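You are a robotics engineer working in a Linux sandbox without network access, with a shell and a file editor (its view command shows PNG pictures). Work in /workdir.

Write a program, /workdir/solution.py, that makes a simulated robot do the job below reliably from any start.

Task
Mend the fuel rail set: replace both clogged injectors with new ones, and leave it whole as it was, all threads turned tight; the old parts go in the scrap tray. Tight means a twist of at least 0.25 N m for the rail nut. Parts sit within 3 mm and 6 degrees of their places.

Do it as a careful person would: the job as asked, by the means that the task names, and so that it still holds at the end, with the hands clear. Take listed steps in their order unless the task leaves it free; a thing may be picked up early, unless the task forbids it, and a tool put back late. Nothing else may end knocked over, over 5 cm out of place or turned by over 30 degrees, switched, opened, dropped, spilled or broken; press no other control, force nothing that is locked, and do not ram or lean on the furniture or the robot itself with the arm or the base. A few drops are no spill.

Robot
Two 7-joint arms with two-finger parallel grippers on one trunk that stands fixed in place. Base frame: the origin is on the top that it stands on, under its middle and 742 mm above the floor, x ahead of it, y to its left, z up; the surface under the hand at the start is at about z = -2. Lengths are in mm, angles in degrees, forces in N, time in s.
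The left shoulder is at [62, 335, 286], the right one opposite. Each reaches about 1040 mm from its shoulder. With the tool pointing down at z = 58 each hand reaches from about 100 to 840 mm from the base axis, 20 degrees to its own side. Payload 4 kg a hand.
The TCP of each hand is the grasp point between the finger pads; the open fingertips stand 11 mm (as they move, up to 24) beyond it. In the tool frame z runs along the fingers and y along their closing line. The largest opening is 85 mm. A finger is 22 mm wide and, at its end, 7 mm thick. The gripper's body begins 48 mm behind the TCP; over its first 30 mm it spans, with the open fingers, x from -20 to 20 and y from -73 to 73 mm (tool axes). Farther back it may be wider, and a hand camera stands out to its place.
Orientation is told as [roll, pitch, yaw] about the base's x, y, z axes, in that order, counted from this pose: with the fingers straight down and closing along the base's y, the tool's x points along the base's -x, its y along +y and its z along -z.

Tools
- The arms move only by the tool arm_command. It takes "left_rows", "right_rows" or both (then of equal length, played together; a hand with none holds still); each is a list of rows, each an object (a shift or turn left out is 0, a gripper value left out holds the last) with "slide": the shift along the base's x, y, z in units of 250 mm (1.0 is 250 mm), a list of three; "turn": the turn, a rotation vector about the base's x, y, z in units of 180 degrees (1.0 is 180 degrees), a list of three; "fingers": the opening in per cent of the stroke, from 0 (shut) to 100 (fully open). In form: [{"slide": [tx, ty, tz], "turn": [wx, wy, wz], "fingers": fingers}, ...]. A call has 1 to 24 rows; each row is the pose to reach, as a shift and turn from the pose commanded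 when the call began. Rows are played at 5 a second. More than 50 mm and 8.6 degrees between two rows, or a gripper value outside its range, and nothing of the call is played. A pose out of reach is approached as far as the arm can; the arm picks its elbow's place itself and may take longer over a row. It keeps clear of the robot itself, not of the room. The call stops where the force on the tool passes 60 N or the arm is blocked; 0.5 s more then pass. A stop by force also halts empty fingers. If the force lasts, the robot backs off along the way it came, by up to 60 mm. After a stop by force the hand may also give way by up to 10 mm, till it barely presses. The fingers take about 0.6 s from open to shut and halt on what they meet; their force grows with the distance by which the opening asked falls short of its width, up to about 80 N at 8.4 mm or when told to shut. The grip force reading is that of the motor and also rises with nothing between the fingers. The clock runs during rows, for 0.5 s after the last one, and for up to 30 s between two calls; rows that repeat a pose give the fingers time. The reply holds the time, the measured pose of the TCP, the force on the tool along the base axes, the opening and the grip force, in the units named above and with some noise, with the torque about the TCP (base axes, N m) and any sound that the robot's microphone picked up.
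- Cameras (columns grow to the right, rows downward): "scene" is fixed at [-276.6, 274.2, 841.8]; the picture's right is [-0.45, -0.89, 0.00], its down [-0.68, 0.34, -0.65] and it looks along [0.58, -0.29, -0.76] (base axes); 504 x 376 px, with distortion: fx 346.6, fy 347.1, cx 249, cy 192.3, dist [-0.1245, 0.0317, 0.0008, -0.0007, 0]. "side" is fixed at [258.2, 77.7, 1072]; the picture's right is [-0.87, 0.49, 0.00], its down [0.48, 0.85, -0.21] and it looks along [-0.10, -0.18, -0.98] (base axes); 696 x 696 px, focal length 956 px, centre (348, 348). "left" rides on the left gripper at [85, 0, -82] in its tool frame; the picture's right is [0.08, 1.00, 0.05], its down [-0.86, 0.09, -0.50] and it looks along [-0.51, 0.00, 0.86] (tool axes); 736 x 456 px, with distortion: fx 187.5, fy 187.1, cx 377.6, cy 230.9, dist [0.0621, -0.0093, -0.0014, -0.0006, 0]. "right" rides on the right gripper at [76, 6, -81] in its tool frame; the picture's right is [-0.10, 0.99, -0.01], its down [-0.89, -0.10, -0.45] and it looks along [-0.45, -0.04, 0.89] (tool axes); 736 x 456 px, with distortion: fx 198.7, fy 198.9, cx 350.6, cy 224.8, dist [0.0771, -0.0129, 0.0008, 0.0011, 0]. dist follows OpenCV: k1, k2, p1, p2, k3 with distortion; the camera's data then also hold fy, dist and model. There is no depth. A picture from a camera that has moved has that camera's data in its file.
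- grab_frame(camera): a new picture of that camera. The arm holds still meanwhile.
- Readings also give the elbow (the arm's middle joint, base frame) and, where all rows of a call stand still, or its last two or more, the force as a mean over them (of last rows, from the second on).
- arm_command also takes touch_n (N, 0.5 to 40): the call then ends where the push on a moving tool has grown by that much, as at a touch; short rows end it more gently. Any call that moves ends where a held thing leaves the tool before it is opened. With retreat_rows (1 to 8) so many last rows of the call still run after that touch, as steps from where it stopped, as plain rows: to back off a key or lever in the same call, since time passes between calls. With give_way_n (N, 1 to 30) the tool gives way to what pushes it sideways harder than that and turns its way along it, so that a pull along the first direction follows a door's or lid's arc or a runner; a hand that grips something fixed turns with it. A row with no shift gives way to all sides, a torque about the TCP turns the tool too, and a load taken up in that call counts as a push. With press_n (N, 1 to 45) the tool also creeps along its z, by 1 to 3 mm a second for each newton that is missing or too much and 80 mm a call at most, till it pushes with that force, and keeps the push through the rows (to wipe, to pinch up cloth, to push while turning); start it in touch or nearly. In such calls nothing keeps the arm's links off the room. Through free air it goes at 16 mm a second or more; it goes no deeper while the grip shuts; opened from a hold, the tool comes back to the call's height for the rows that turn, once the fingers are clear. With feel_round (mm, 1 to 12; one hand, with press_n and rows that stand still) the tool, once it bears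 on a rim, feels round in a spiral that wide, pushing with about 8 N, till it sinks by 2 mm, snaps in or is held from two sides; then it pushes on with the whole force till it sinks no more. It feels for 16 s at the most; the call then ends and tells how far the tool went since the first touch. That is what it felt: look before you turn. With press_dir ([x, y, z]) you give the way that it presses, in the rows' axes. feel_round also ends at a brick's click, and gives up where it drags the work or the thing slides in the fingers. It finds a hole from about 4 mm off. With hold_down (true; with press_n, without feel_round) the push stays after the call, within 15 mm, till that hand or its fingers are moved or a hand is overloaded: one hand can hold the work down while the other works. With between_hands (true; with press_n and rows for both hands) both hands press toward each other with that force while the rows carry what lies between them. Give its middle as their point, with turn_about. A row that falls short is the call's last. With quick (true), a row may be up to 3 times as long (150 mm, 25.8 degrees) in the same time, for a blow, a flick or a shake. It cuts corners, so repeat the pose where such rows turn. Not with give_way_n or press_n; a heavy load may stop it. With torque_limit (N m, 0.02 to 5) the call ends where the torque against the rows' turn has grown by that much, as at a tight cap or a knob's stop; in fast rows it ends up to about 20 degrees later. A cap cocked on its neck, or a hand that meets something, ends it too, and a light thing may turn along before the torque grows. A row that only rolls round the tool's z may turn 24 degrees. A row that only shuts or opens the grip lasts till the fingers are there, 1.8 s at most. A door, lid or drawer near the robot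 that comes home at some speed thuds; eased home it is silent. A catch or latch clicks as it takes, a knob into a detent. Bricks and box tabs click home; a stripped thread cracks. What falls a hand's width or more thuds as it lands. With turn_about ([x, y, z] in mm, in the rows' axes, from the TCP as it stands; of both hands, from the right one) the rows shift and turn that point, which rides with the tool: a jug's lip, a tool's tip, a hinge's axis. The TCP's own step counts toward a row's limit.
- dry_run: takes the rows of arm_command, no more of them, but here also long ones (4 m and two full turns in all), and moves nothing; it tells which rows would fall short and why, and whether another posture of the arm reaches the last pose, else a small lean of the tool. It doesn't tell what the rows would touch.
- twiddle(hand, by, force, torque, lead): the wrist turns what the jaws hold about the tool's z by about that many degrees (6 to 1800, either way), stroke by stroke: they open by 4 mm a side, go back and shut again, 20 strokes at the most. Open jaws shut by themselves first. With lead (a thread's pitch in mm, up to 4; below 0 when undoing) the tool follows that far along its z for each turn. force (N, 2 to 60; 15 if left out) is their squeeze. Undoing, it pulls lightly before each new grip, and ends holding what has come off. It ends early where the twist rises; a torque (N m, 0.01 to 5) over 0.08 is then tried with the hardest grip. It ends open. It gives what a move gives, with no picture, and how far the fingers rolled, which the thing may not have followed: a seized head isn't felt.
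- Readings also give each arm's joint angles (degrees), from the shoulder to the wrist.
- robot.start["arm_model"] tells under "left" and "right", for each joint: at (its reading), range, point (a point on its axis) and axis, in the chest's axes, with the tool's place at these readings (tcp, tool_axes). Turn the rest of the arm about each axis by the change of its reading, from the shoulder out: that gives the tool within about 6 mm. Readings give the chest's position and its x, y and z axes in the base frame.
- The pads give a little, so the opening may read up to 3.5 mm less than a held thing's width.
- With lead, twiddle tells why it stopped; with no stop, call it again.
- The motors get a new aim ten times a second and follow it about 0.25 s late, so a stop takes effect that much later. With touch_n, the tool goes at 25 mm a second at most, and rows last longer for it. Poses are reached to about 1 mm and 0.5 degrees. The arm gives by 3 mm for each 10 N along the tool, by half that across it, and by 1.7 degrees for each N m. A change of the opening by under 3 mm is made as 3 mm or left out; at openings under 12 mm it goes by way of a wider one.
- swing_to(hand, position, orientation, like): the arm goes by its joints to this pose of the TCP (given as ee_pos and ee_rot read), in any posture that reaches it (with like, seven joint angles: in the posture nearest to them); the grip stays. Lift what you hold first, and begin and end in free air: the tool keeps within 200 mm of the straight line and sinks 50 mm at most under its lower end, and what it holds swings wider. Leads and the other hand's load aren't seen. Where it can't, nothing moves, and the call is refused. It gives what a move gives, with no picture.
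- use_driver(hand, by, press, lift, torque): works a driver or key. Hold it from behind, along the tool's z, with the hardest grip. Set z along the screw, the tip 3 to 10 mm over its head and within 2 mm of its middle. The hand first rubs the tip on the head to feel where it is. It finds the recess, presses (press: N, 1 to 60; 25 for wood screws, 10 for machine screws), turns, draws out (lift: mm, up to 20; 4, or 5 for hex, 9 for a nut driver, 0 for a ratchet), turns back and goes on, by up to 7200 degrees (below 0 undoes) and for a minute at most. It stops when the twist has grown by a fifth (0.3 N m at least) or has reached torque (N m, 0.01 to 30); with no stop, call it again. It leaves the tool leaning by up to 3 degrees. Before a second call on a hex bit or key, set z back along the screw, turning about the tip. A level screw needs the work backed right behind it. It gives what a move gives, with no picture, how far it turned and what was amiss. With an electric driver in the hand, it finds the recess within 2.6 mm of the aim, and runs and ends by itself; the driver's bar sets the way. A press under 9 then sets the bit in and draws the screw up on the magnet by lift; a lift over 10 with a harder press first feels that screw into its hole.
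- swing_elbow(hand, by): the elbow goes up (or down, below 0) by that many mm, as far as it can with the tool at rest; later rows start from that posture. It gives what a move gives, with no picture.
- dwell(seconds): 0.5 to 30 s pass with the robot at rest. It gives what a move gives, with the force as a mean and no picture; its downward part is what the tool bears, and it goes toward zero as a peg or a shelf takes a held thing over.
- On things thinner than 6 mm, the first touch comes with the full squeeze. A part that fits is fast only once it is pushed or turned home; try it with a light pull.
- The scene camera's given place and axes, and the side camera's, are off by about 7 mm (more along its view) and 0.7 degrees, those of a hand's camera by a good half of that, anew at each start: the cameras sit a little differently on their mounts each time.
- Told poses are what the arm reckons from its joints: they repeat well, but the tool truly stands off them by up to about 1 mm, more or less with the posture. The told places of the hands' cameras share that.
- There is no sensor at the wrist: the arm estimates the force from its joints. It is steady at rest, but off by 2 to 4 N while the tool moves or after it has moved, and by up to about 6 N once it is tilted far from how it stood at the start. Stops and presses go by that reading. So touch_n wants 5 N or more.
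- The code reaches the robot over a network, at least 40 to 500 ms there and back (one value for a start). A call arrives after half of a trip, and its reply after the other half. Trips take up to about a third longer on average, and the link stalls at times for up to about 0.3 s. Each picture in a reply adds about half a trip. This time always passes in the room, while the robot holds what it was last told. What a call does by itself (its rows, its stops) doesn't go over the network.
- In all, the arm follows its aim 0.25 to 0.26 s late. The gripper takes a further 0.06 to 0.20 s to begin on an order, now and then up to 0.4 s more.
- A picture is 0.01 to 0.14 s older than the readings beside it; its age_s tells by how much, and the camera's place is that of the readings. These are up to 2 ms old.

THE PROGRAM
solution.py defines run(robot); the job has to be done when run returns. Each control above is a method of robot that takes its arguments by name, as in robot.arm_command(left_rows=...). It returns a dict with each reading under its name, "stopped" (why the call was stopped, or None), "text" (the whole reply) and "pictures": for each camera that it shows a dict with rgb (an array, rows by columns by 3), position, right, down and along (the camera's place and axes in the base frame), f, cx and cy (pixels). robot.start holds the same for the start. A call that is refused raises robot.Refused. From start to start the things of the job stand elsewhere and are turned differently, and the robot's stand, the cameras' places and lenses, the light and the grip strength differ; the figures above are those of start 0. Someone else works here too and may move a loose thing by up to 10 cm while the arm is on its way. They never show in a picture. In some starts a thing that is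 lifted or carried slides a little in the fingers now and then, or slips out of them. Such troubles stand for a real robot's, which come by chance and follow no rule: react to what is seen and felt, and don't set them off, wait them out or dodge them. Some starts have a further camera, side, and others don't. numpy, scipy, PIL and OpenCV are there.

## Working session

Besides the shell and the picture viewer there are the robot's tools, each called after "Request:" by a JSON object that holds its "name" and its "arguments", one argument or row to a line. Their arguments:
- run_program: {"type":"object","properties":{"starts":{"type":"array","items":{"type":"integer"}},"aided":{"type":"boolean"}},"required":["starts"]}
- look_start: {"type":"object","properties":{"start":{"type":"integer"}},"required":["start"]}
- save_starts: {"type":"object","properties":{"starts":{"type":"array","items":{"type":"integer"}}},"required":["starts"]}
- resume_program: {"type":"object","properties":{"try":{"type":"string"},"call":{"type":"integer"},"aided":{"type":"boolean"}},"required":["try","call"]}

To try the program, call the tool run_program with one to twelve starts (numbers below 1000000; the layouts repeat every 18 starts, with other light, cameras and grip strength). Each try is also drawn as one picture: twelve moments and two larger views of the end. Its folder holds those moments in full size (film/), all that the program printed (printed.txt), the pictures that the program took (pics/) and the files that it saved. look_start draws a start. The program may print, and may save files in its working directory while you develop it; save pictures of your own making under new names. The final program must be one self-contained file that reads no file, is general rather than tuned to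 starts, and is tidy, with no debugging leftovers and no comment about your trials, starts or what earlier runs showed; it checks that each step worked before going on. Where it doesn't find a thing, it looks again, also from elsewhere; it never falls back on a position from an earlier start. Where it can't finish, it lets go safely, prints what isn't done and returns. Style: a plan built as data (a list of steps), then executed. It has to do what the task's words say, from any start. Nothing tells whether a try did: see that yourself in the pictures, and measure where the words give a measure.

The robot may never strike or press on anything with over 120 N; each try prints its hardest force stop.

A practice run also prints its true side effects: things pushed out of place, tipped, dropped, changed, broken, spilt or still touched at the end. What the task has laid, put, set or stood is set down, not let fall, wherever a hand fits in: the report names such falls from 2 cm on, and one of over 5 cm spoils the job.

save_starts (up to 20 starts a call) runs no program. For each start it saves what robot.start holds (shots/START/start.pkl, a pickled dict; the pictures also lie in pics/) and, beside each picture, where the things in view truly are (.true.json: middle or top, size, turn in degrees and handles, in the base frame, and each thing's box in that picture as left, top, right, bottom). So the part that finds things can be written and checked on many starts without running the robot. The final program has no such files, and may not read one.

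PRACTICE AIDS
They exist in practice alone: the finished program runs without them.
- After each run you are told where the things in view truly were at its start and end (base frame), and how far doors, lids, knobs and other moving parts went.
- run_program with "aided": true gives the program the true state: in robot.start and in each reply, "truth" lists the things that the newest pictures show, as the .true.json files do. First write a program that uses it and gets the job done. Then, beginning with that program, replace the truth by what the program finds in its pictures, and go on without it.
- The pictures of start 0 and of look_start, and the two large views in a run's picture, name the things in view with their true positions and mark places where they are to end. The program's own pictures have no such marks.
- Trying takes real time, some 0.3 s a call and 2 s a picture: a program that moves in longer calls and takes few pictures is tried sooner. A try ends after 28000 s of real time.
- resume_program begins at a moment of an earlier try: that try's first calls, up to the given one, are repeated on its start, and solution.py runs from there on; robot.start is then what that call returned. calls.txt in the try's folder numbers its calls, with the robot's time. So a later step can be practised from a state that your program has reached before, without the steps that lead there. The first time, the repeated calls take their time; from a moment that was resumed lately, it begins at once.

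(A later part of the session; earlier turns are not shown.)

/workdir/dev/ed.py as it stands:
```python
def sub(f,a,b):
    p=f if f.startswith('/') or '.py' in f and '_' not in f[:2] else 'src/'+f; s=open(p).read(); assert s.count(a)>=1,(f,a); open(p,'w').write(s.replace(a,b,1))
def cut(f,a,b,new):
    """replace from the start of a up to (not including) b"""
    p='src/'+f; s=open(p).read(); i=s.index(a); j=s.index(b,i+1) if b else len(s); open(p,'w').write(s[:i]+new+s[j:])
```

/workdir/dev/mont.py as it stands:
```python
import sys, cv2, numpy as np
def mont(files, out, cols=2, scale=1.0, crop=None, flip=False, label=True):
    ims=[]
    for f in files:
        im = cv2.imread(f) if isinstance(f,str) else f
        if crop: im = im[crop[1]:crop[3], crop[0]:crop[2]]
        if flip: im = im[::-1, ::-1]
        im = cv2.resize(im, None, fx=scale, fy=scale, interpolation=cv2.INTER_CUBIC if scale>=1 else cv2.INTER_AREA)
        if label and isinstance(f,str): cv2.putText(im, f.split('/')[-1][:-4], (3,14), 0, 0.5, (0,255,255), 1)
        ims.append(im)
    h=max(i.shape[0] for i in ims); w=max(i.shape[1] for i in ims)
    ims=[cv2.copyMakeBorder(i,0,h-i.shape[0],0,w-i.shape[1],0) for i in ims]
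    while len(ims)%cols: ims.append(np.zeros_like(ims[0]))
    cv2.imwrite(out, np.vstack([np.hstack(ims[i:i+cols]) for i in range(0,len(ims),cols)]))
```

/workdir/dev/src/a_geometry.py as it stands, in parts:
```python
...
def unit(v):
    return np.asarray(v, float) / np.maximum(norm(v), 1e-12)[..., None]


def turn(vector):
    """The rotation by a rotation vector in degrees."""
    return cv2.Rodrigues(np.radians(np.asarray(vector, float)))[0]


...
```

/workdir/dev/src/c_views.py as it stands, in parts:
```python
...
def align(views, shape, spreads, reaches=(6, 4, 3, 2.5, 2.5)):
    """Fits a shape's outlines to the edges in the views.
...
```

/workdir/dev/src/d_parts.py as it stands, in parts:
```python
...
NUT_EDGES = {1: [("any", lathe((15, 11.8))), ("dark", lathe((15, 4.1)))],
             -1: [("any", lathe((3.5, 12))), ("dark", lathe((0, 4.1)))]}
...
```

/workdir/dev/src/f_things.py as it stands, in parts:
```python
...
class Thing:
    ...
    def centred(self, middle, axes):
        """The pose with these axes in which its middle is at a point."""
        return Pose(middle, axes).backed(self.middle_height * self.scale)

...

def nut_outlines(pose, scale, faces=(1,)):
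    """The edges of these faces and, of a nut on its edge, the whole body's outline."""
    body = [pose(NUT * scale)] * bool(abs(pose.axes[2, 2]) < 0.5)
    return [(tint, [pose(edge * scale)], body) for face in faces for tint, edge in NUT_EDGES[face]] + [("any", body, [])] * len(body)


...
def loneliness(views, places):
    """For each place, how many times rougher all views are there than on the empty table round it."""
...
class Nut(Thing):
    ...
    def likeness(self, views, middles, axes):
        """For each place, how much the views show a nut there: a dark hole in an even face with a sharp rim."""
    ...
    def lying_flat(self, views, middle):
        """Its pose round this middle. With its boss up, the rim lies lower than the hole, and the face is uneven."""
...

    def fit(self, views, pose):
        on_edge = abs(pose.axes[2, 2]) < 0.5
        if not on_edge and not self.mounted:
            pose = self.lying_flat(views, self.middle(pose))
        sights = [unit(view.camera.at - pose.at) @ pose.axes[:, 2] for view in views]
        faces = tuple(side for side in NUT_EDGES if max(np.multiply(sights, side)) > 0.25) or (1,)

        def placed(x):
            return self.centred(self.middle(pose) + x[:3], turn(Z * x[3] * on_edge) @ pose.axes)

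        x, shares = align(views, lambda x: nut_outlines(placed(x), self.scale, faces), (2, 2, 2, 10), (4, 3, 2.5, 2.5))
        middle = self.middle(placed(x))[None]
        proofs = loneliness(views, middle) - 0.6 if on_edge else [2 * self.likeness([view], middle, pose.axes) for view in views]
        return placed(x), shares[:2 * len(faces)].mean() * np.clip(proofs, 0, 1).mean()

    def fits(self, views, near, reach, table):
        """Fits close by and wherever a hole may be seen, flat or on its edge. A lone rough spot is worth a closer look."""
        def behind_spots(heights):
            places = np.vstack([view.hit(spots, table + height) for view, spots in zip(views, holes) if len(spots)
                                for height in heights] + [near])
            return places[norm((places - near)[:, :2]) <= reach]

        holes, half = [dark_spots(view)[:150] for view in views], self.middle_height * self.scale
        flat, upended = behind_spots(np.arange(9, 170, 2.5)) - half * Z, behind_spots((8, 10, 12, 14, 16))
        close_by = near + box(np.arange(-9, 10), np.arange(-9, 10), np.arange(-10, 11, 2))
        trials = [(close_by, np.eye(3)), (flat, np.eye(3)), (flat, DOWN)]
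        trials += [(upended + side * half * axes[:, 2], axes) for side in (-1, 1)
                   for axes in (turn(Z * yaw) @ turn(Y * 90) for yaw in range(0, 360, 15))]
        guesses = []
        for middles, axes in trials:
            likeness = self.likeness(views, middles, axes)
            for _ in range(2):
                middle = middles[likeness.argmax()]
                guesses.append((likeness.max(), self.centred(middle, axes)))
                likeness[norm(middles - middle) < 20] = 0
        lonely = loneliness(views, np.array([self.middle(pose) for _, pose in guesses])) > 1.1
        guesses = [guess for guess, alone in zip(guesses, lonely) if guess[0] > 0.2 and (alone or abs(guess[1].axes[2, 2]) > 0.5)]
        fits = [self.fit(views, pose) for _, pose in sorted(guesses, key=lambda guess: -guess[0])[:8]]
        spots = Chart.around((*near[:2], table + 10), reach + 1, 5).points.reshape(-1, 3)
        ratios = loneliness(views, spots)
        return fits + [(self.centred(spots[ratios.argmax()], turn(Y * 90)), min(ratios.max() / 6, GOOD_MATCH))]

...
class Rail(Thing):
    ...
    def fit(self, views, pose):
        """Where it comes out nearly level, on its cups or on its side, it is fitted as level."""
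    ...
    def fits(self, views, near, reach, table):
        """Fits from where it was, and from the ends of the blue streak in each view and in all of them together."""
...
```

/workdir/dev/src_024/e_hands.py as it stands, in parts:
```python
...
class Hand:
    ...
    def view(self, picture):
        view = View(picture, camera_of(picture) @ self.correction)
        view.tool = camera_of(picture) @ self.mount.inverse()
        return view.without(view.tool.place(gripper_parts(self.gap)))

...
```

```bash
cd /workdir/dev && cat src/c_views.py src/g_bench.py
```

```text
# ---------------------------------------------------------------- pictures

# A tint is the least of some linear mixes of r, g and b; a pixel has it where it passes a share of its brightness.
TINTS = {"green": ([(-0.75, 1, -0.25)], 0.5), "blue": ([(-0.7, -0.3, 1)], 0.5), "red": ([(1, -0.8, -0.2)], 0.9),
         "brown": ([(0, 1.3, -1.3), (1, -1, 0), (-0.7, 2, 0)], 0.2),
         "dark": ([(-1 / 3, -1 / 3, -1 / 3)], 0.0), "light": ([(1 / 3, 1 / 3, 1 / 3)], 0.0)}


def sample(image, pixels):
    """The image's values at these pixels, zero outside it."""
    return map_coordinates(image, [pixels[..., 1], pixels[..., 0]], order=1, output=np.float32)


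def paint(canvas, pixels, value=1):
    """Fills the convex hull of the pixels."""
    if len(pixels) > 2:
        cv2.fillConvexPoly(canvas, cv2.convexHull(np.round(pixels * 8).astype(np.int32)), value, shift=3)
    return canvas


def camera_of(picture):
    return Pose(np.array(picture["position"], float),
                Rotation.from_matrix(np.column_stack([picture[k] for k in ("right", "down", "along")])).as_matrix())


class View:
    """A white-balanced picture with its camera. `clear` is 1 where it counts, `empty` where it shows no known thing."""

    def __init__(self, picture, camera):
        self.camera = camera
        self.focal = np.array([picture["f"], picture.get("fy", picture["f"])])
        self.centre = np.array([picture["cx"], picture["cy"]])
        self.dist = np.array(picture.get("dist", np.zeros(5)), float)
        rgb = np.asarray(picture["rgb"], np.float32)
        some = rgb[::4, ::4].reshape(-1, 3) + 1
        some = some[some.mean(1) > np.percentile(some.mean(1), 30)]
        some = some / some.mean(1, keepdims=True)
        greyish = some[np.ptp(some, axis=1) <= np.percentile(np.ptp(some, axis=1), 60)]
        self.rgb = rgb / np.median(greyish, axis=0)
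        self.clear = self.empty = np.ones(rgb.shape[:2], np.uint8)
        self.tints, self.masks = {}, {}

    def project(self, points):
        """The pixels of points; those far outside the lens's field are put well outside the picture."""
        c = self.camera.local(points)
        depth = np.maximum(c[..., 2], np.hypot(c[..., 0], c[..., 1]) / 12 + 1e-9)
        x, y = c[..., 0] / depth, c[..., 1] / depth
        k1, k2, p1, p2, k3 = self.dist
        r = x * x + y * y
        s = np.minimum(r, 5.0)
        gain = 1 + s * (k1 + s * (k2 + s * k3))
        bent = [x * gain + 2 * p1 * x * y + p2 * (r + 2 * x * x), y * gain + p1 * (r + 2 * y * y) + 2 * p2 * x * y]
        return np.stack(bent, -1) * self.focal + self.centre

    def rays(self, pixels):
        flat = ((np.asarray(pixels, float) - self.centre) / self.focal).reshape(-1, 1, 2)
        flat = cv2.undistortPoints(flat, np.eye(3), self.dist)[:, 0]
        rays = unit(np.column_stack([flat, np.ones(len(flat))])) @ self.camera.axes.T
        return rays.reshape(np.shape(pixels)[:-1] + (3,))

    def hit(self, pixels, height):
        """Where the pixels' rays meet a level plane."""
        rays = self.rays(pixels)
        return self.camera.at + rays * ((height - self.camera.at[2]) / np.minimum(rays[..., 2:], -1e-3))

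    def pixel_size(self, point):
        """About how many mm a pixel spans at this point."""
        return max(self.camera.local(point)[2], 1.0) / self.focal[0]

    def shows(self, points):
        return sample(self.clear, self.project(np.atleast_2d(points))) > 0.99

    def without(self, parts):
        """The same view, with what these parts cover left out."""
        covered = np.zeros_like(self.clear)
        for part in parts:
            points = wireframe([part], 40) if np.ptp(part, axis=0).max() > 150 else part
            paint(covered, self.project(points[unit(self.camera.local(points))[:, 2] > 0.2]))
        view = copy.copy(self)
        view.clear = self.clear * (cv2.dilate(covered, np.ones((3, 3), np.uint8)) == 0)
        return view

    def seen_from(self, frame):
        """The same view, with its camera given in another frame."""
        view = copy.copy(self)
        view.camera = frame.inverse() @ self.camera
        return view

    def tint(self, name):
        if name not in self.tints:
            self.tints[name] = cv2.GaussianBlur((self.rgb @ np.float32(TINTS[name][0]).T).min(2), (0, 0), 0.6)
        return self.tints[name]

    def mask(self, name):
        if name not in self.masks:
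            self.masks[name] = self.tint(name) > 4 + TINTS[name][1] * self.tint("light")
        return self.masks[name] & self.clear


class Chart:
    """A grid of points on a level plane, on which several views can be compared."""

    def __init__(self, xs, ys, height, step):
        self.step = step
        self.points = np.stack(np.meshgrid(np.arange(*xs, step), np.arange(*ys, step), [height], indexing="ij"), -1)[:, :, 0]

    @classmethod
    def around(cls, point, reach, step):
        return cls((point[0] - reach, point[0] + reach), (point[1] - reach, point[1] + reach), point[2], step)

    def votes(self, views, mask_of):
        """For each point, the share of the views showing it whose mask holds there."""
        hits, seen = 0.0, 0.0
        for view in views:
            pixels = view.project(self.points)
            hits, seen = hits + sample(mask_of(view), pixels), seen + sample(view.clear, pixels)
        return hits / np.maximum(seen, 1)

    def patches(self, mask, least, most=np.inf):
        """The points of each connected patch with an area (mm2) between the bounds, the largest first."""
        count, labels, stats, _ = cv2.connectedComponentsWithStats(mask.astype(np.uint8))
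        areas = stats[:, cv2.CC_STAT_AREA] * self.step ** 2
        return [self.points[labels == k] for k in np.argsort(-areas) if k and least <= areas[k] <= most]


def crossing(sightings):
    """The point nearest to the rays of sightings (view, point); if they leave it open, it keeps the first one's height."""
    weights, target = 0.002 * np.outer(Z, Z), 0.002 * sightings[0][1][2] * Z
    for view, point in sightings:
        ray = unit(point - view.camera.at)
        across = np.eye(3) - np.outer(ray, ray)
        weights, target = weights + across, target + across @ point
    return np.linalg.solve(weights, target)


def contrast(views, places, pale, dark):
    """For each place, how much lighter (as a logarithm) the views show it at the pale offsets than at the dark ones."""
    total, count = 0.0, 0.5
    for view in views:
        light, means, weight = np.log(view.tint("light") + 10) * view.clear, [], 1.0
        for offsets in (pale, dark):
            pixels = view.project(places[:, None] + offsets)
            seen = sample(view.clear, pixels).mean(1)
            means.append(sample(light, pixels).mean(1) / np.maximum(seen, 1e-3))
            weight = weight * seen
        total, count = total + weight * (means[0] - means[1]), count + weight
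    return total / count


def rectangle(points):
    """The smallest level rectangle round points: its pose, with x along its longer side, and its size."""
    centre, size, yaw = cv2.minAreaRect(np.float32(points[:, :2]))
    return upright((*centre, points[0, 2]), yaw + 90 * (size[1] > size[0])), sorted(size, reverse=True)


def hidden(points, eye, cover):
    """Which points a convex part hides from an eye."""
    faces = ConvexHull(cover).equations
    at_eye, at_points = faces[:, :3] @ eye + faces[:, 3], points @ faces[:, :3].T + faces[:, 3]
    crossings = at_eye / (at_eye - at_points + 1e-12)
    enters = np.where(at_eye > at_points, crossings, 0).max(1)
    leaves = np.where(at_eye > at_points, np.inf, crossings).min(1)
    return (enters < leaves) & (enters < 1 - 1 / norm(points - eye))


def outline(view, parts, covers=()):
    """Points along the outline of convex parts: weights over their vertices, and outward normals.

    Stretches within another part, or behind one of the covers, are left out.
    """
    def polygon(vertices):
        pixels = view.project(vertices)
        order = cv2.convexHull(pixels.astype(np.float32), returnPoints=False)[:, 0]
        sides = pixels[np.roll(order, -1)] - pixels[order]
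        normals = unit(sides[:, ::-1] * (1, -1))
        return order, norm(sides), normals, (normals * pixels[order]).sum(1)

    vertices = np.vstack(parts)
    polygons = [polygon(part) for part in parts]
    weights, normals, owners, first = [], [], [], 0
    for k, (order, lengths, outward, _) in enumerate(polygons):
        ends = np.cumsum(lengths)
        along = np.linspace(0, ends[-1], int(np.clip(ends[-1] / 1.5, 16, 240)), endpoint=False) + 1e-6
        side = np.minimum(np.searchsorted(ends, along), len(order) - 1)
        rest = (ends[side] - along) / np.maximum(lengths[side], 1e-9)
        weight = np.zeros((len(along), len(vertices)))
        weight[np.arange(len(along)), first + order[side]] = rest
        weight[np.arange(len(along)), first + np.roll(order, -1)[side]] += 1 - rest
        weights.append(weight)
        normals.append(outward[side])
        owners.append(np.full(len(along), k))
        first += len(parts[k])
    weights, normals, owners = np.vstack(weights), np.vstack(normals), np.concatenate(owners)
    points = weights @ vertices
    pixels = view.project(points)
    keep = (sample(view.clear, pixels + normals) > 0.99) & (sample(view.clear, pixels - normals) > 0.99)
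    for k, (_, _, outward, offsets) in enumerate(polygons):
        keep &= (owners == k) | (((pixels + normals) @ outward.T - offsets).max(1) > 0.7)
    for cover in covers:
        keep &= ~hidden(points, view.camera.at, cover)
    return weights[keep], normals[keep]


def falls(view, tint, pixels, normals):
    """By how much a tint falls along the normals; "any" takes any change of colour, "line" a dark line."""
    def at(name, offset):
        return sample(view.tint(name), pixels + offset * normals)

    if tint == "line":
        return np.minimum(at("light", -1.8), at("light", 1.8)) - at("light", 0)
    if tint == "any":
        return np.sqrt(sum((at(name, -0.8) - at(name, 0.8)) ** 2 for name in ("light", "blue", "red")))
    return at(tint, -0.8) - at(tint, 0.8)


def find_edges(view, tint, pixels, normals, reach):
    """Where the tint falls most steeply along each normal, within reach pixels, and by how much."""
    steps = np.arange(-reach, reach + 0.01, 0.25)
    fall = falls(view, tint, pixels[:, None] + normals[:, None] * steps[:, None], normals[:, None])
    peak = (fall * (1 - 0.3 * (steps / reach) ** 2)).argmax(1)
    strength = fall[np.arange(len(peak)), peak]
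    weight = np.clip(fall - 0.6 * strength[:, None], 1e-9, None) * (abs(steps - steps[peak][:, None]) < 1.6)
    return pixels + normals * ((weight * steps).sum(1) / weight.sum(1))[:, None], strength


def align(views, shape, spreads, reaches=(6, 4, 3, 2.5, 2.5)):
    """Fits a shape's outlines to the edges in the views.

    shape(x) lists (tint, parts, covers); each x is expected within its spread of zero.
    Returns x and, for each outline, the share of it that then lies on an edge.
    """
    spreads = np.array(spreads, float)
    x = np.zeros(len(spreads))
    shares = np.zeros(len(shape(x)))
    for reach in reaches:
        shapes = [shape(x)] + [shape(x + step) for step in np.diag(spreads * 1e-3)]
        slopes, misses, strengths, owners = [], [], [], []
        for (k, (tint, parts, covers)), view in itertools.product(enumerate(shapes[0]), views):
            weights, normals = outline(view, parts, covers)
            if len(weights) < 4:
                continue
            pixels = view.project(weights @ np.array([np.vstack(version[k][1]) for version in shapes]))
            edges, strength = find_edges(view, tint, pixels[0], normals, reach)
            slopes.append(((pixels[1:] - pixels[0]) * normals).sum(2).T * 1e3)
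            misses.append(((edges - pixels[0]) * normals).sum(1))
            strengths.append(np.clip(strength / max(np.percentile(strength, 60), 8.0), 0, 1))
            owners += [k] * len(weights)
        if not slopes:
            break
        slopes, misses, strengths = np.vstack(slopes), np.concatenate(misses), np.concatenate(strengths)
        change = np.zeros(len(x))
        for slack in np.geomspace(reach / 2, reach / 6, 5):
            weighted = slopes.T * strengths ** 2 / (1 + ((misses - slopes @ change) / slack) ** 2)
            change = np.linalg.solve(weighted @ slopes + np.eye(len(x)), weighted @ misses - x / spreads)
        x = x + change * spreads
        on_edge = (abs(misses - slopes @ change) < 1.0) & (strengths > 0.35)
        shares = np.bincount(owners, on_edge, len(shares)) / np.maximum(np.bincount(owners, None, len(shares)), 1)
    return x, shares


def overlap(views, tint, parts, covers=()):
    """How well the parts cover the patch of a tint where they are, from 0 to 1."""
    middle, both, either = np.vstack(parts).mean(0), 0, 1
    for view in views:
        pixels = view.project(np.vstack(parts))
        span = 1.4 * np.ptp(pixels, axis=0).max()
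        corner = (pixels.min(0) + pixels.max(0) - span) / 2
        grid = corner + np.dstack(np.meshgrid(np.arange(96), np.arange(96))) * span / 96
        drawn = np.zeros((96, 96), np.uint8)
        for part in parts:
            paint(drawn, (view.project(part) - corner) * 96 / span)
        for cover in covers:
            if norm(cover.mean(0) - view.camera.at) < norm(middle - view.camera.at):
                paint(drawn, (view.project(cover) - corner) * 96 / span, 2)
        counted = (drawn < 2) & (sample(view.clear, grid) > 0.99)
        seen = sample(view.mask(tint), grid)[counted] > 0.5
        both, either = both + np.sum(seen & (drawn[counted] > 0)), either + np.sum(seen | (drawn[counted] > 0))
    return both / either
# ---------------------------------------------------------------- the bench

def find_set(views):
    """The manifold's frame and the scale of the set, from the mounted rail; None if it isn't seen."""
    rough = blue_streak(views, RAIL_HEIGHT + 20, 250)
    if rough is None:
        return None
    pose = rough[0] if rough[0].axes[0, 1] > 0 else rough[0].turned(Z * 180)

    def rail(x):
        return pose.nudged((*x[:3], 0, 0, x[3])) @ upright(-22 * x[4] * Z)

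    def shape(x):
        nuts = [rail(x)(np.array([stud, 0, 32]) * x[4]) for stud in STUDS]
        return rail_outlines(rail(x), x[4], [nut + NUT * x[4] for nut in nuts])[:1] + [
            outline for nut in nuts for outline in nut_outlines(upright(nut), x[4])]

    fits = []
    for start in ((0, 0, 0, 0, scale) for scale in (0.92, 0.97, 1.02, 1.07)):
        x, shares = align(views, lambda x: shape(x + start), (8, 5, 8, 2, 0.04))
        fits.append((shares[0] + shares[1:].mean(), x + start))
    x = max(fits, key=lambda fit: fit[0])[1]
    return rail(x) @ upright(-RAIL_HEIGHT * x[4] * Z), x[4]


def find_tray(views, table):
    """The scrap tray's pose and its half sides and height; None if it isn't seen."""
    chart, rim = (Chart(*WORK_AREA, table + height, 2.5) for height in (0, TRAY_HEIGHT))
    red = np.minimum(*(level.votes(views, lambda view: view.mask("red")) for level in (chart, rim)))
    for pose, size in map(rectangle, chart.patches(red > 0.55, 6000, 40000)):
        if size[0] < 1.5 * size[1]:
            start = np.array([0, 0, 0, size[0] / 2 + 1, size[1] / 2 + 1, TRAY_HEIGHT])

            def tray(x):
                return pose.nudged((x[0], x[1], 0, 0, 0, x[2]))

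            def shape(x):
                return [("red", [tray(x)(box((-x[3], x[3]), (-x[4], x[4]), (0, x[5])))], [])]

            x = start + align(views, lambda x: shape(x + start), (8, 8, 5, 8, 8, 3), (8, 6, 4, 3, 3))[0]
            return tray(x), x[3:]
    return None


def find_holder(views, frame, scale):
    """The parts of the spares holder, a black plate with two pale sockets beside the manifold, if it is seen."""
    places = frame(box(np.r_[-360:-190:3, 190:360:3], np.arange(-90, 90, 3), (0,)))
    plate = np.vstack([box((-19, 19), np.linspace(-54, 54, 6), (4,)), box((-8, 8), (-54, 54), (4,))])
    sockets = np.vstack([lathe((21, 10.5), sides=6) + (0, y, 0) for y in (-32, 32)])
    around = np.vstack([box((-29, 29), np.linspace(-54, 54, 4), (0,)), box((-12, 12), (-64, 64), (0,))])
    contrasts = contrast(views, places, np.vstack([sockets, around]) * scale @ frame.axes.T, plate * scale @ frame.axes.T)
    if contrasts.max() < 0.35:
        return []

    def holder(x):
        return Pose(places[contrasts.argmax()] + (*x, 0), frame.axes).place(HOLDER, scale)

    def shape(x):
        plate, *sockets = holder(x)
        return [("dark", [plate], sockets), ("light", sockets, [])]

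    return holder(align(views, shape, (3, 3), (3, 2.5, 2))[0])


def find_leaflet(views, frame):
    """The space that the leaflet takes up behind the manifold, from print that two views both show.

    If too little of it is matched, that is all the space in which it may stand.
    """
    sheet = frame @ Pose(180 * Y, turn(X * (90 - LEAFLET_LEAN)))
    grid = sheet(Chart((-450, 450), (0, 340), 0, 1.0).points)
    sift, features, points = cv2.SIFT_create(contrastThreshold=0.02), [], []
    for view in views:
        pixels = view.project(grid)
        clear = cv2.erode(np.uint8(sample(view.clear, pixels) > 0.99), np.ones((9, 9)))
        spots, descriptors = sift.detectAndCompute(np.uint8(sample(view.tint("light"), pixels).clip(0, 255)), clear)
        if len(spots) > 2:
            rays = unit([grid[round(spot.pt[1]), round(spot.pt[0])] - view.camera.at for spot in spots])
            features.append((view.camera.at, rays, descriptors))
    for (eye, rays, descriptors), (other_eye, other_rays, others) in itertools.combinations(features, 2):
        for best, second in cv2.BFMatcher().knnMatch(descriptors, others, k=2):
            a, b = rays[best.queryIdx], other_rays[best.trainIdx]
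            if best.distance < 0.8 * second.distance and angle_between(a, b) > 8:
                along, other_along, miss = np.linalg.solve(np.column_stack([a, -b, unit(np.cross(a, b))]), other_eye - eye)
                if abs(miss) < 6 and min(along, other_along) > 0:
                    points.append(eye + along * a)
    points = np.array([point for point in points if 15 < frame.local(point)[2] < 320]).reshape(-1, 3)
    best = np.zeros((0, 3))
    for yaw, foot in itertools.product(range(-24, 25), range(100, 320, 3)):
        stand = frame @ upright(foot * Y, yaw)
        local = stand.local(points)
        on_sheet = local[abs(local[:, 1] - local[:, 2] * np.tan(np.radians(LEAFLET_LEAN))) < 6]
        if len(on_sheet) > len(best):
            best, pose = on_sheet, stand
    if len(best) < 25:
        return (frame @ upright(125 * Y))(LEAFLET * (400, 1, 1))
    left, right = np.percentile(best[:, 0], (0.5, 99.5))
    half = max((right - left) / 2 + 35, LEAFLET_WIDTH - (right - left) / 2)
    return (pose @ upright((left + right) / 2 * X))(LEAFLET * (half, 1, 1))


def plain_table(views, chart):
    """Which points of a chart the views show as bare table: even, and of the colour that most of it has."""
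    def plain(view):
        logs = np.log(cv2.GaussianBlur(view.rgb, (0, 0), 1.5) + 10)
        hues = logs - logs.mean(2, keepdims=True)
        pixels = view.project(chart.points[view.shows(chart.points)]).astype(int)
        usual = np.median(hues[pixels[:, 1], pixels[:, 0]], axis=0) if len(pixels) else ORIGIN
        even = cv2.morphologyEx(logs.mean(2), cv2.MORPH_GRADIENT, np.ones((5, 5))) < 0.15
        return (even & (norm(hues - usual) < 0.08)) & view.clear

    return chart.votes(views, plain) > 0.6


def green_places(views, table):
    """Places on the table where the views agree that something green lies or stands, the likeliest first."""
    places = []
    for height in (10, 38):
        chart = Chart(*WORK_AREA, table + height, 2.5)
        votes = chart.votes(views, lambda view: view.mask("green"))
        places += [(len(patch) * level, patch.mean(0)) for level in (0.3, 0.6) for patch in chart.patches(votes > level, 100, 2500)]
    chosen = []
    for _, place in sorted(places, key=lambda place: -place[0]):
        if all(norm((place - other)[:2]) > 28 for other in chosen):
            chosen.append(place)
    return chosen


def find_spares(views, table, scale):
    """The loose new injectors, the likeliest first."""
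    spares = []
    for place in green_places(views, table)[:5]:
        patch = place + box((-8, 0, 8), (-8, 0, 8), (0,))
        showing = [view for view in views if sample(view.mask("green"), view.project(patch)).mean() > 0.15]
        spare = Injector(upright(place), scale, mounted=False)
        spare.pose, match = spare.find(showing, place, 30, table)
        if match > FAINT_MATCH and all(norm(spare.middle() - other.middle()) > 18 for other in spares):
            spares.append(spare)
    return spares


class Bench:
    """What is known about the table and the things on it."""

    def __init__(self, views):
        found = find_set(views)
        if found is None:
            raise Trouble("the fuel rail is not in view")
        self.frame, self.scale = found
        self.rail = Rail(self.spot(0, RAIL_HEIGHT), self.scale)
        self.nuts = [Nut(self.spot(x, NUT_HEIGHT), self.scale) for x in STUDS]
        self.studs = [nut.pose.at for nut in self.nuts]
        self.seated = [Injector(self.spot(x, SEAT_HEIGHT), self.scale) for x in SEATS]
        self.leaflet = find_leaflet(views, self.frame)
        views = [view.without([self.leaflet] + self.rail.parts()) for view in views]
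        self.clogged_seats = self.find_clogged(views)
        for seat in self.clogged_seats:
            self.seated[seat].tint = "brown"
        views = [view.without(part for injector in self.seated for part in injector.parts()) for view in views]
        self.tray, self.tray_size = find_tray(views, self.table) or (None, None)
        self.spares = find_spares(views, self.table, self.scale)[:2]
        if self.tray is None or len(self.spares) < 2:
            raise Trouble("the scrap tray or a new injector is not in view")
        views = [view.without(self.frame.place(MANIFOLD, self.scale)) for view in views]
        self.holder = find_holder(views, self.frame, self.scale)
        self.chart = Chart((60, 700), (-620, 620), self.table, 5)
        self.bare = plain_table(views, self.chart) & (abs(self.frame.local(self.chart.points)[..., :2]) < (550, 380)).all(2)
        self.things = [self.rail, *self.nuts, *self.seated, *self.spares]

    def find_clogged(self, views):
        """The two seats whose injectors are not green."""
        greens = np.array([injector.overlap(views) for injector in self.seated])
        order = np.argsort(greens)
        if greens[order[2]] < 0.15 + greens[order[1]]:
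            raise Trouble("the clogged injectors cannot be told from the good ones")
        return sorted(order[:2])

    @property
    def table(self):
        return self.frame.at[2]

    def spot(self, x, height):
        return self.frame @ upright(np.array([x, 0, height]) * self.scale)

    def fit_to_studs(self):
        """Takes the manifold's frame from where the studs were seen to come through the rail's ears."""
        first, second = self.studs
        self.scale = norm(second - first) / (STUDS[1] - STUDS[0])
        self.frame = upright((first + second) / 2 - NUT_HEIGHT * self.scale * Z, heading(second - first))
        self.rail.pose = self.spot(0, RAIL_HEIGHT)
        for injector, x in zip(self.seated, SEATS):
            injector.pose = injector.home = self.spot(x, SEAT_HEIGHT)
        for thing in self.things:
            thing.scale = self.scale

    def tray_parts(self):
        a, b, height = self.tray_size
        walls = [wall * (sign, sign, 1) for sign in (-1, 1)
                 for wall in (box((a - 6, a), (-b, b), (0, height)), box((-a, a), (b - 6, b), (0, height)))]
        return self.tray.place(walls)

    def is_in_tray(self, thing):
        return (abs(self.tray.local(thing.middle())) < self.tray_size - 8)[:2].all()

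    def parts(self, leave_out):
        """All that stands on the table."""
        return (self.frame.place(MANIFOLD, self.scale) + [self.leaflet] + self.tray_parts() + self.holder
                + [part for thing in self.things if thing not in leave_out and not thing.lost for part in thing.parts()])

    def lookalikes(self, thing):
        """The parts that could be taken for a thing."""
        others = [other for other in self.things if other.name == thing.name and other is not thing]
        return [part for other in others for part in other.parts()] + (self.holder[1:] if thing in self.nuts else STAND_PARTS)

    def free_room(self, leave_out):
        """A function that tells how far points are from anything that is not bare table."""
        def cells(points):
            return ((points - self.chart.points[0, 0]) / self.chart.step)[..., 1::-1]

        free = np.pad(np.uint8(self.bare)[1:-1, 1:-1], 1)
        for part in self.parts(leave_out) + STAND_PARTS:
            paint(free, cells(part), 0)
        room = cv2.distanceTransform(free, cv2.DIST_L2, 5) * self.chart.step
        return lambda points: sample(room, cells(points))
```

```bash
cd /workdir/dev && cat ed.py mk.sh mall.sh par.sh lg.sh && cat dbg.py && cat e22.py && cat t21.py && ls runs ../ | head -80
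```

```text
def sub(f,a,b):
    p=f if f.startswith('/') or '.py' in f and '_' not in f[:2] else 'src/'+f; s=open(p).read(); assert s.count(a)>=1,(f,a); open(p,'w').write(s.replace(a,b,1))
def cut(f,a,b,new):
    """replace from the start of a up to (not including) b"""
    p='src/'+f; s=open(p).read(); i=s.index(a); j=s.index(b,i+1) if b else len(s); open(p,'w').write(s[:i]+new+s[j:])
#!/bin/bash
# mk.sh [experiment.py] : builds solution.py with instrumentation
cd /workdir/dev; (for f in src/[a-z]*.py; do cat $f; echo; echo; done; cat dbg.py $@) > ../solution.py; python3 -c "compile(open('/workdir/solution.py').read(),'s','exec')"; date
a=${1:-0}; n=${2:-18}; export OMP_NUM_THREADS=1 OPENBLAS_NUM_THREADS=1
(python3 mock.py $(seq $a $((a+n/2-1))) > /tmp/m1 2>&1 &  python3 mock.py $(seq $((a+n/2)) $((a+n-1))) > /tmp/m2 2>&1; wait); cat /tmp/m1 /tmp/m2 | grep -v "^Trouble\|^Not done" | sed -z 's/The fuel rail set is mended.\n */ok /g' | cut -c1-200
#!/bin/bash
# par.sh script args... : splits args over two processes
export OMP_NUM_THREADS=1 OPENBLAS_NUM_THREADS=1; s=$1; shift; R=("$@"); n=$(( (${#R[@]}+1)/2 ))
python3 $s ${R[@]:0:$n} > /tmp/o1 2>&1 & python3 $s ${R[@]:$n} > /tmp/o2 2>&1; wait; cat /tmp/o1 /tmp/o2
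#!/bin/bash
# lg.sh run from to : compact log lines between call numbers
awk -v a=$2 -v b=$3 '{n=substr($2,2)+0} n>=a && n<=b' /workdir/runs/$1/log.txt | sed 's/  */ /g; s/\[ /[/g; s/ \]/]/g; s/cpu.*//; s/stopped: //; s/^ *[0-9.]* //' | ( [ -z "$Q" ] && sed 's/ q \[[^]]*\]//' || cat ) | cut -c1-${W:-170}

# ---- dev instrumentation
import builtins as _b, pickle as _p, time as _t, sys as _s
np.set_printoptions(precision=2, suppress=True, linewidth=220)
_log = open('log.txt', 'w'); _S = dict(t=0, n=0, calls=0, truth=None)
def log(*a): _b.print('%6.1f #%d' % (_S['t'], _S['calls']), *a, file=_log, flush=True)
def print(*a): log('PRINT', *a); _b.print(*a)
def _who(k=2):
    f = _s._getframe(k); names = []
    while f and len(names) < 3:
        if not f.f_code.co_name.startswith(('_', '<')) and f.f_code.co_name not in ('command',): names.append(f.f_code.co_name)
        f = f.f_back
    return '<'.join(names)
class _Spy:
    def __init__(s, r): s.r = r; s.start = r.start; s.Refused = r.Refused; _S['truth'] = r.start.get('truth')
    def __getattr__(s, n):
        def _f(**k):
            r = getattr(s.r, n)(**k); _S['calls'] += 1; _S['t'] = r.get('t', _S['t'])
            if n == 'grab_frame': _S['truth'] = r.get('truth'); return r
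            if n == 'dry_run':
                if 'every row' not in r['text']: log('   dry', _who(), r['text'][:200].replace('\n', ' | '))
                return r
            for h in ('left', 'right'):
                if h + '_rows' in k or k.get('hand') == h:
                    extra = [l[:110] for l in r['text'].split('\n') if not l.startswith(('left_', 'right_', 'chest', 't:', 'left joints', 'right joints'))]
                    log('  ', h[0].upper(), _who(), np.array(r[h + '_ee_pos']), np.array(r[h + '_ee_rot']), 'g', r[h + '_finger_gap'], 'F', np.round(r[h + '_contact_force']).astype(int), 'T', r[h + '_wrist_torque'][2], 'q', np.round(r[h + '_joint angles']).astype(int), *extra)
            return r
        return _f
_view = Hand.look
def _pp(P): return P and (P.at, P.axes)
def _saving_view(self, picture=None):
    picture = picture or self.robot.grab_frame(camera=self.name)['pictures'][self.name]
    v = _view(self, picture); _S['n'] += 1; w = _S.get('w')
    d = dict(picture); d['rgb'] = cv2.imencode('.png', np.asarray(picture['rgb']))[1]
    _p.dump(dict(pic=d, hand=self.name, gap=self.gap, mount=_pp(self.mount), corr=_pp(self.correction), who=_who(), tag=_S.get('tag'), truth=_S['truth'], call=_S['calls'],
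                 held={h.name: (h.held.name, _pp(h.grip)) for h in (w.hands if w else []) if h.held}, bench=w and w.bench and (_pp(w.bench.frame), w.bench.scale, [(t.name, _pp(t.pose)) for t in w.bench.things]), lost=w and w.bench and [t.lost for t in w.bench.things],
                 readings={k: x for k, x in self.readings.items() if k.startswith(('left_', 'right_'))}), open('v%03d.pkl' % _S['n'], 'wb'))
    log('   view', _S['n'], self.name, _who())
    return v
def look(self, picture=None): return _saving_view(self, picture)
Hand.look = look
def _cmp(thing, pose):
    if pose is None: return 'NONE'
    kind = thing.name.split()[-1]
    c = pose(np.array({'nut': (0, 0, 7.5), 'rail': (0, 0, 23), 'injector': (0, -5, 32)}[kind]) * thing.scale)
    T = [t for t in _S['truth'] or [] if t['name'].endswith(kind)]
    out = '%s yaw %.1f tilt %.1f' % (c.round(1), heading(pose.axes[:, 0]), angle_between(pose.axes[:, 2], Z))
    if T: t = min(T, key=lambda t: norm(c - t['centre'])); out += ' | err %s yaw %s tilt %s' % ((c - t['centre']).round(1), t['yaw'], t['tilt'])
    return out
def _watch(cls, name):
    f = getattr(cls, name)
    def _g(self, *a, **k):
        t = _t.process_time(); _S['deep'] = _S.get('deep', 0) + 1
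        try: r = f(self, *a, **k)
        finally: _S['deep'] -= 1
        if _S['deep']: return r
        if name == 'fit_in_hand':
            h = _s._getframe(1).f_locals.get('taker') or _s._getframe(1).f_locals.get('self')
            log('SEE', self.name, name, _cmp(self, h.pose @ r), 'grip', r.at.round(1), 'chg', *[x.round(1) for x in a[1].way_to(r)], 'cpu %.1f' % (_t.process_time() - t))
        else: log('SEE', self.name, name, 'match %.2f' % r[1], _cmp(self, r[0]), 'cpu %.1f' % (_t.process_time() - t))
        return r
    setattr(cls, name, _g)
for _c in Thing.__subclasses__(): _watch(_c, 'find'); _watch(_c, 'fit'); _watch(_c, 'fit_in_hand')
def _step(title, f):
    def _g(w, *a):
        _S['w'] = w; _S['tag'] = title; log('STEP', title); return f(w, *a)
    return _g
_las = look_at_seat
def look_at_seat(w, inj):
    _las(w, inj); log('SEE seat', _cmp(inj, inj.pose), 'home yaw %.1f' % heading(inj.home.axes[:, 0]))
_run = run
def run(robot):
    PLAN[:] = [(t, _step(t, f), *a) for t, f, *a in PLAN]
    try: _run(_Spy(robot))
    except Exception:
        import traceback; log('CRASH', traceback.format_exc()); _b.print('CRASH', traceback.format_exc()[-400:])
# practice: drop the load on purpose now and then
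_rng = np.random.default_rng(1); _D = dict(n={}, seeded=False)
_cmd = Hand.command
def _dropping(self, rows, **k):
    if not _D['seeded']: globals()['_rng'] = np.random.default_rng(int(abs(self.pose.at).sum() * 10)); _D['seeded'] = True
    if self.held and _s._getframe(2).f_code.co_name == 'travel' and len(rows) > 6 and _rng.random() < _P[self.held.name] and _D['n'].get(_S['tag'], 0) < 1:
        _D['n'][_S['tag']] = 1; n = int(_rng.integers(1, len(rows) - 1)); rows = [dict(r) for r in rows[:n + 1]]
        rows[n - 1]['fingers'] = (self.gap + 8) / .85; rows += [dict(rows[-1], fingers=0.0)] + [dict(rows[-1])] * 2
        log('DROP', self.held.name); rows = rows[:24]
    return _cmd(self, rows, **k)
Hand.command = _dropping
_P = dict(nut=.6, injector=.25, rail=.2)
from lib import *
import sys
for r in sys.argv[1:]:
    b=bench_of(r)
    for n,vs,place,far,e in pairs(r):
        sync(b,e); nut=b.nuts['second' in e['tag']]; other=b.nuts['second' not in e['tag']]; nut.mounted=False
        vs=[v.without(b.lookalikes(nut)) for v in vs]
        for v in vs: v.empty=v.without(b.parts([nut])+STAND_PARTS).clear
        P,match=nut.find(vs,place,260 if far else 125,b.table); c=nut.middle(P)
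        t=max([t for t in e['truth'] if t['name']=='rail nut'],key=lambda t:norm(other.middle()-t['centre'])); tc=np.array(t['centre'],float)
        inview=norm((tc-place)[:2])<(260 if far else 125) and all(v.shows(tc).all() for v in vs); tilt=angle_between(P.axes[:,2],Z)
        ok=norm(c-tc)<14
        tag='ok' if ok and (far and match>.3 or match>.55 and abs(tilt-t['tilt'])<20 and norm(c-tc)<4) else 'WEAK' if ok else 'MISS' if inview else 'FALSE' if match>.55 else 'lure' if match>.3 else 'none'
        print(tag,r[-2:],n,'far' if far else '   ','m%.2f'%match,c.round(),'err',(c-tc).round(1),'t%d/%d'%(tilt,t['tilt']),'ax%d/%d'%(heading(P.axes[:,2]),t['yaw']),'lone %.1f %.1f'%tuple(loneliness(vs,np.array([c,tc]))))
../:
dev
pics
runs
shots
solution.py
start0
vls: cannot access 'runs': No such file or directory
```

```bash
cd /workdir/dev && rm -rf src_025 && cp -r src src_025 && cat > p1.py <<'EOF'
from ed import *
cut('f_things.py','''    def fit(self, views, pose):
        on_edge''','    def fits(self, views, near, reach, table):\n        """Fits close by','''    def fit(self, views, pose):
        sights = [unit(view.camera.at - pose.at) @ pose.axes[:, 2] for view in views]
        faces = tuple(side for side in NUT_EDGES if max(np.multiply(sights, side)) > 0.25) or (1,)

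        def placed(x):
            return self.centred(self.middle(pose) + x[:3], turn(Z * x[3] * is_on_edge(pose)) @ pose.axes)

        x, shares = align(views, lambda x: nut_outlines(placed(x), self.scale, faces), (2, 2, 2, 10), (4, 3, 2.5, 2.5))
        return placed(x), shares[:2 * len(faces)].mean()

    def proven_fit(self, views, pose):
        """A fit that counts only as far as each view shows a nut's face there or, on its edge, something that stands alone."""
        pose, match = self.fit(views, pose if self.mounted or is_on_edge(pose) else self.lying_flat(views, self.middle(pose)))
        middle = self.middle(pose)[None]
        if is_on_edge(pose):
            return pose, match * np.clip(loneliness(views, middle)[0] - 0.6, 0, 1)
        return pose, match * np.clip([2 * self.likeness([view], middle, pose.axes) for view in views], 0, 1).mean()

''')
sub('f_things.py','''def nut_outlines(pose, scale, faces=(1,)):''','''def is_on_edge(pose):
    return bool(abs(pose.axes[2, 2]) < 0.5)


def nut_outlines(pose, scale, faces=(1,)):''')
sub('f_things.py','bool(abs(pose.axes[2, 2]) < 0.5)\n    return [(tint','is_on_edge(pose)\n    return [(tint')
sub('f_things.py','(alone or abs(guess[1].axes[2, 2]) > 0.5)]','(alone or not is_on_edge(guess[1]))]')
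sub('f_things.py','fits = [self.fit(views, pose) for _, pose in sorted','fits = [self.proven_fit(views, pose) for _, pose in sorted')
EOF
python3 p1.py && grep -n "is_on_edge" src/*.py; ls ../runs | tail -30; cat lib.py
```

```text
src/f_things.py:94:def is_on_edge(pose):
src/f_things.py:100:    body = [pose(NUT * scale)] * is_on_edge(pose)
src/f_things.py:161:            return self.centred(self.middle(pose) + x[:3], turn(Z * x[3] * is_on_edge(pose)) @ pose.axes)
src/f_things.py:168:        pose, match = self.fit(views, pose if self.mounted or is_on_edge(pose) else self.lying_flat(views, self.middle(pose)))
src/f_things.py:170:        if is_on_edge(pose):
src/f_things.py:195:        guesses = [guess for guess, alone in zip(guesses, lonely) if guess[0] > 0.2 and (alone or not is_on_edge(guess[1]))]
023_start40
023_start41
023_start42
023_start43
023_start44
023_start46
023_start47
023_start48
023_start51
023_start52
024_start54
024_start55
024_start56
024_start57
024_start58
024_start59
024_start60
024_start61
024_start62
024_start63
025_start54
025_start57
025_start58
025_start59
025_start60
025_start61
025_start63
025_start64
025_start65
025_start66
import glob as _g
for _f in sorted(_g.glob('/workdir/dev/src/[a-y]*.py')): exec(compile(open(_f).read(),_f,'exec'))
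np.set_printoptions(precision=2,suppress=True,linewidth=200)
from mont import mont
def vzoom(view, at, size=80, px=400, up=(0,0,1), parts=(), covers=(), hulls=(), pts=(), gain=1.0, img=None):
    at=np.asarray(at,float); eye=view.camera.at; v=at-eye; D=norm(v); v=v/D
    r=unit(np.cross(v,up)); d=np.cross(v,r); g=(np.arange(px)-px/2+.5)/px*size
    uv=view.project(at+g[None,:,None]*r+g[:,None,None]*d).astype(np.float32)
    src=np.clip(view.rgb[...,::-1]*gain,0,255).astype(np.uint8) if img is None else img
    im=cv2.remap(src,uv[...,0],uv[...,1],cv2.INTER_CUBIC)
    def pp(P):
        c=(np.asarray(P,float)-eye)@np.array([r,d,v]).T; return c[:,:2]/np.maximum(c[:,2:],1)*D/size*px+px/2-.5
    if len(parts):
        w,n=outline(view,parts,covers)
        for p in pp(w@np.vstack(parts)): cv2.circle(im,tuple((p*16).astype(int)),12,(0,0,255),-1,cv2.LINE_AA,4)
    for h in hulls: cv2.polylines(im,[cv2.convexHull((pp(h)*16).astype(np.int32))],True,(0,255,255),1,cv2.LINE_AA,4)
    if len(pts):
        for p in pp(pts): cv2.circle(im,tuple((p*16).astype(int)),24,(255,0,255),-1,cv2.LINE_AA,4)
    return im
def fixed(p): return View(p,camera_of(p))
import pickle
def loadview(f, corr=None):
    d=pickle.load(open(f,'rb')); p=dict(d['pic']); p['rgb']=cv2.imdecode(p['rgb'],1)
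    v=View(p,camera_of(p)@(corr or Pose(*d['corr']))); v.mount=Pose(*d['mount']); v.tool=camera_of(p)@v.mount.inverse(); v=v.without([v.tool(x) for x in gripper_parts(d['gap'])])
    v.d=d; v.pic=p; v.tag=d['tag']; v.hand=d['hand']; v.gap=d['gap']; v.file=f
    return v
def views(run): return [loadview(f) for f in sorted(_g.glob(f'/workdir/runs/{run}/v*.pkl'))]
def rtruth(run): return pickle.load(open(f'/workdir/runs/{run}/truth.pkl','rb'))
def vortho(v,z=0,x=(-150,750),y=(-800,800),mm=3,img=None):
    P=np.stack(np.broadcast_arrays(np.arange(x[1],x[0],-mm)[:,None],np.arange(y[1],y[0],-mm)[None],z),-1).astype(float); uv=v.project(P).astype(np.float32)
    src=np.clip(v.rgb[...,::-1]*v.clear[...,None],0,255).astype(np.uint8) if img is None else img
    return cv2.remap(src,uv[...,0],uv[...,1],cv2.INTER_LINEAR)
def bgr(v): return np.clip(v.rgb[...,::-1],0,255).astype(np.uint8)
SURV=['015_start2']+['016_start%d'%i for i in (0,3,7,9,13,16)]

def armparts(v):
    out=[]
    for n in ('left','right'):
        h=Hand.__new__(Hand); h.name=n; h.side=1 if n=='left' else -1; h.shoulder=SHOULDER*(1,h.side,1); h.readings=v.d['readings']; h.held=None
        out+=h.parts() if n!=v.hand else h.arm_parts()
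    return out
def survey(r,tags=('start','rest','inner','front')): return [v.without(armparts(v)+STAND_PARTS) for v in views(r) if v.tag in tags]
def tfix(r):
    T=rtruth(r); N=sorted([np.array(t['centre']) for t in T if t['name']=='rail nut'],key=lambda p:-p[1]); s=norm((N[1]-N[0])[:2])/316
    rail=[t for t in T if t['name']=='fuel rail'][0]
    return upright([*((N[0]+N[1])/2)[:2],rail['centre'][2]-123*s],heading(N[1]-N[0])),s
def seatedparts(F,s): return [p for x in SEATS for p in (F@upright(np.array([x,0,SEAT_HEIGHT])*s)).place(INJECTOR_BODY,s)]
def flat(v,P,a,b,ra,rb,s,k=8,step=5,gain=1.3):
    A=np.arange(ra[0]*k,ra[1]*k)/k; B=np.arange(rb[1]*k,rb[0]*k,-1)/k
    uv=v.project(P(s*(A[None,:,None]*np.array(a)+B[:,None,None]*np.array(b)))).astype(np.float32)
    im=cv2.remap(np.clip(v.rgb[...,::-1]*gain,0,255).astype(np.uint8),uv[...,0],uv[...,1],cv2.INTER_CUBIC); g=im.copy()
    for i,x in enumerate(A):
        if x%step==0: cv2.line(g,(i,0),(i,len(B)),(0,255,255),1)
    for i,x in enumerate(B):
        if x%step==0: cv2.line(g,(0,i),(len(A),i),(0,255,255),1)
    im=cv2.addWeighted(im,.85,g,.15,0)
    for i,x in enumerate(A):
        if x%(2*step)==0: cv2.putText(im,str(int(x)),(i+1,10),0,.35,(0,0,255))
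    for i,x in enumerate(B):
        if x%(2*step)==0: cv2.putText(im,str(int(x)),(1,i-1),0,.35,(0,0,255))
    return im
def V(run,n): return loadview(f'/workdir/runs/{run}/v{n:03d}.pkl')
def meta(run): return [(int(f[-7:-4]),pickle.load(open(f,'rb'))) for f in sorted(_g.glob(f'/workdir/runs/{run}/v*.pkl'))]
def runs(p): return [f.split('/')[-1] for f in sorted(_g.glob(f'/workdir/runs/{p}_start*'))]
def sel(p,who='',tag=''): return [V(r,n) for r in runs(p) for n,d in meta(r) if who in d['who'] and tag in (d['tag'] or '')]
def held(v): return v.tool@Pose(*v.d['held'][v.hand][1])
def scale(v): return v.d['bench'][1]
def frame(v): return Pose(*v.d['bench'][0])
def label(im,v,t=''): cv2.putText(im,v.file.split('/')[-2].replace('_start',' s')+' '+v.file[-7:-4]+' '+t,(3,13),0,.45,(0,255,255)); return im
def near(v,p,kind=''): return min((t for t in v.d['truth'] if 'centre' in t and kind in t['name']),key=lambda t:norm(p-t['centre']),default=None)
def show(ims,cols): mont(ims,'/workdir/v/a.jpg',cols); print('shown',len(ims))
def bench_of(r):
    import os
    f='/tmp/bench_%s.pkl'%r
    if not os.path.exists(f): pickle.dump(Bench([v.without(armparts(v)+STAND_PARTS) for v in (V(r,n) for n in range(1,9))]),open(f,'wb'))
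    return pickle.load(open(f,'rb'))
def sync(b,d):
    b.frame=Pose(*d['bench'][0]); b.scale=d['bench'][1]
    for t,(_,p),l in zip(b.things,d['bench'][2],d.get('lost') or [0]*9): t.pose=Pose(*p); t.scale=b.scale; t.lost=l
def pairs(r,kind='nut'):
    M=meta(r); skip=False
    for (n,d),(m,e) in zip(M,M[1:]):
        if skip: skip=False; continue
        if kind in (d['tag'] or '') and 'look_at' in d['who'].split('<') and 'look_at' in e['who'].split('<') and e['truth']:
            skip=True; vs=[V(r,n),V(r,m)]; table=frame(vs[0]).at[2]
            class T: pass
            sg=[]
            for v in vs: t=T(); t.camera=v.tool; sg.append((t,v.tool.backed(-100).at))
            place=crossing(sg); far=norm(place-vs[0].tool.at)>200
            if angle_between(vs[0].tool.axes[:,2],vs[1].tool.axes[:,2])<5:
                t=vs[0].tool; place=t.at+t.axes[:,2]*(table+10-t.at[2])/t.axes[2,2]; far=norm(place-t.at)>200
            yield n,[v.without(armparts(v)) for v in vs],place,far,e
```

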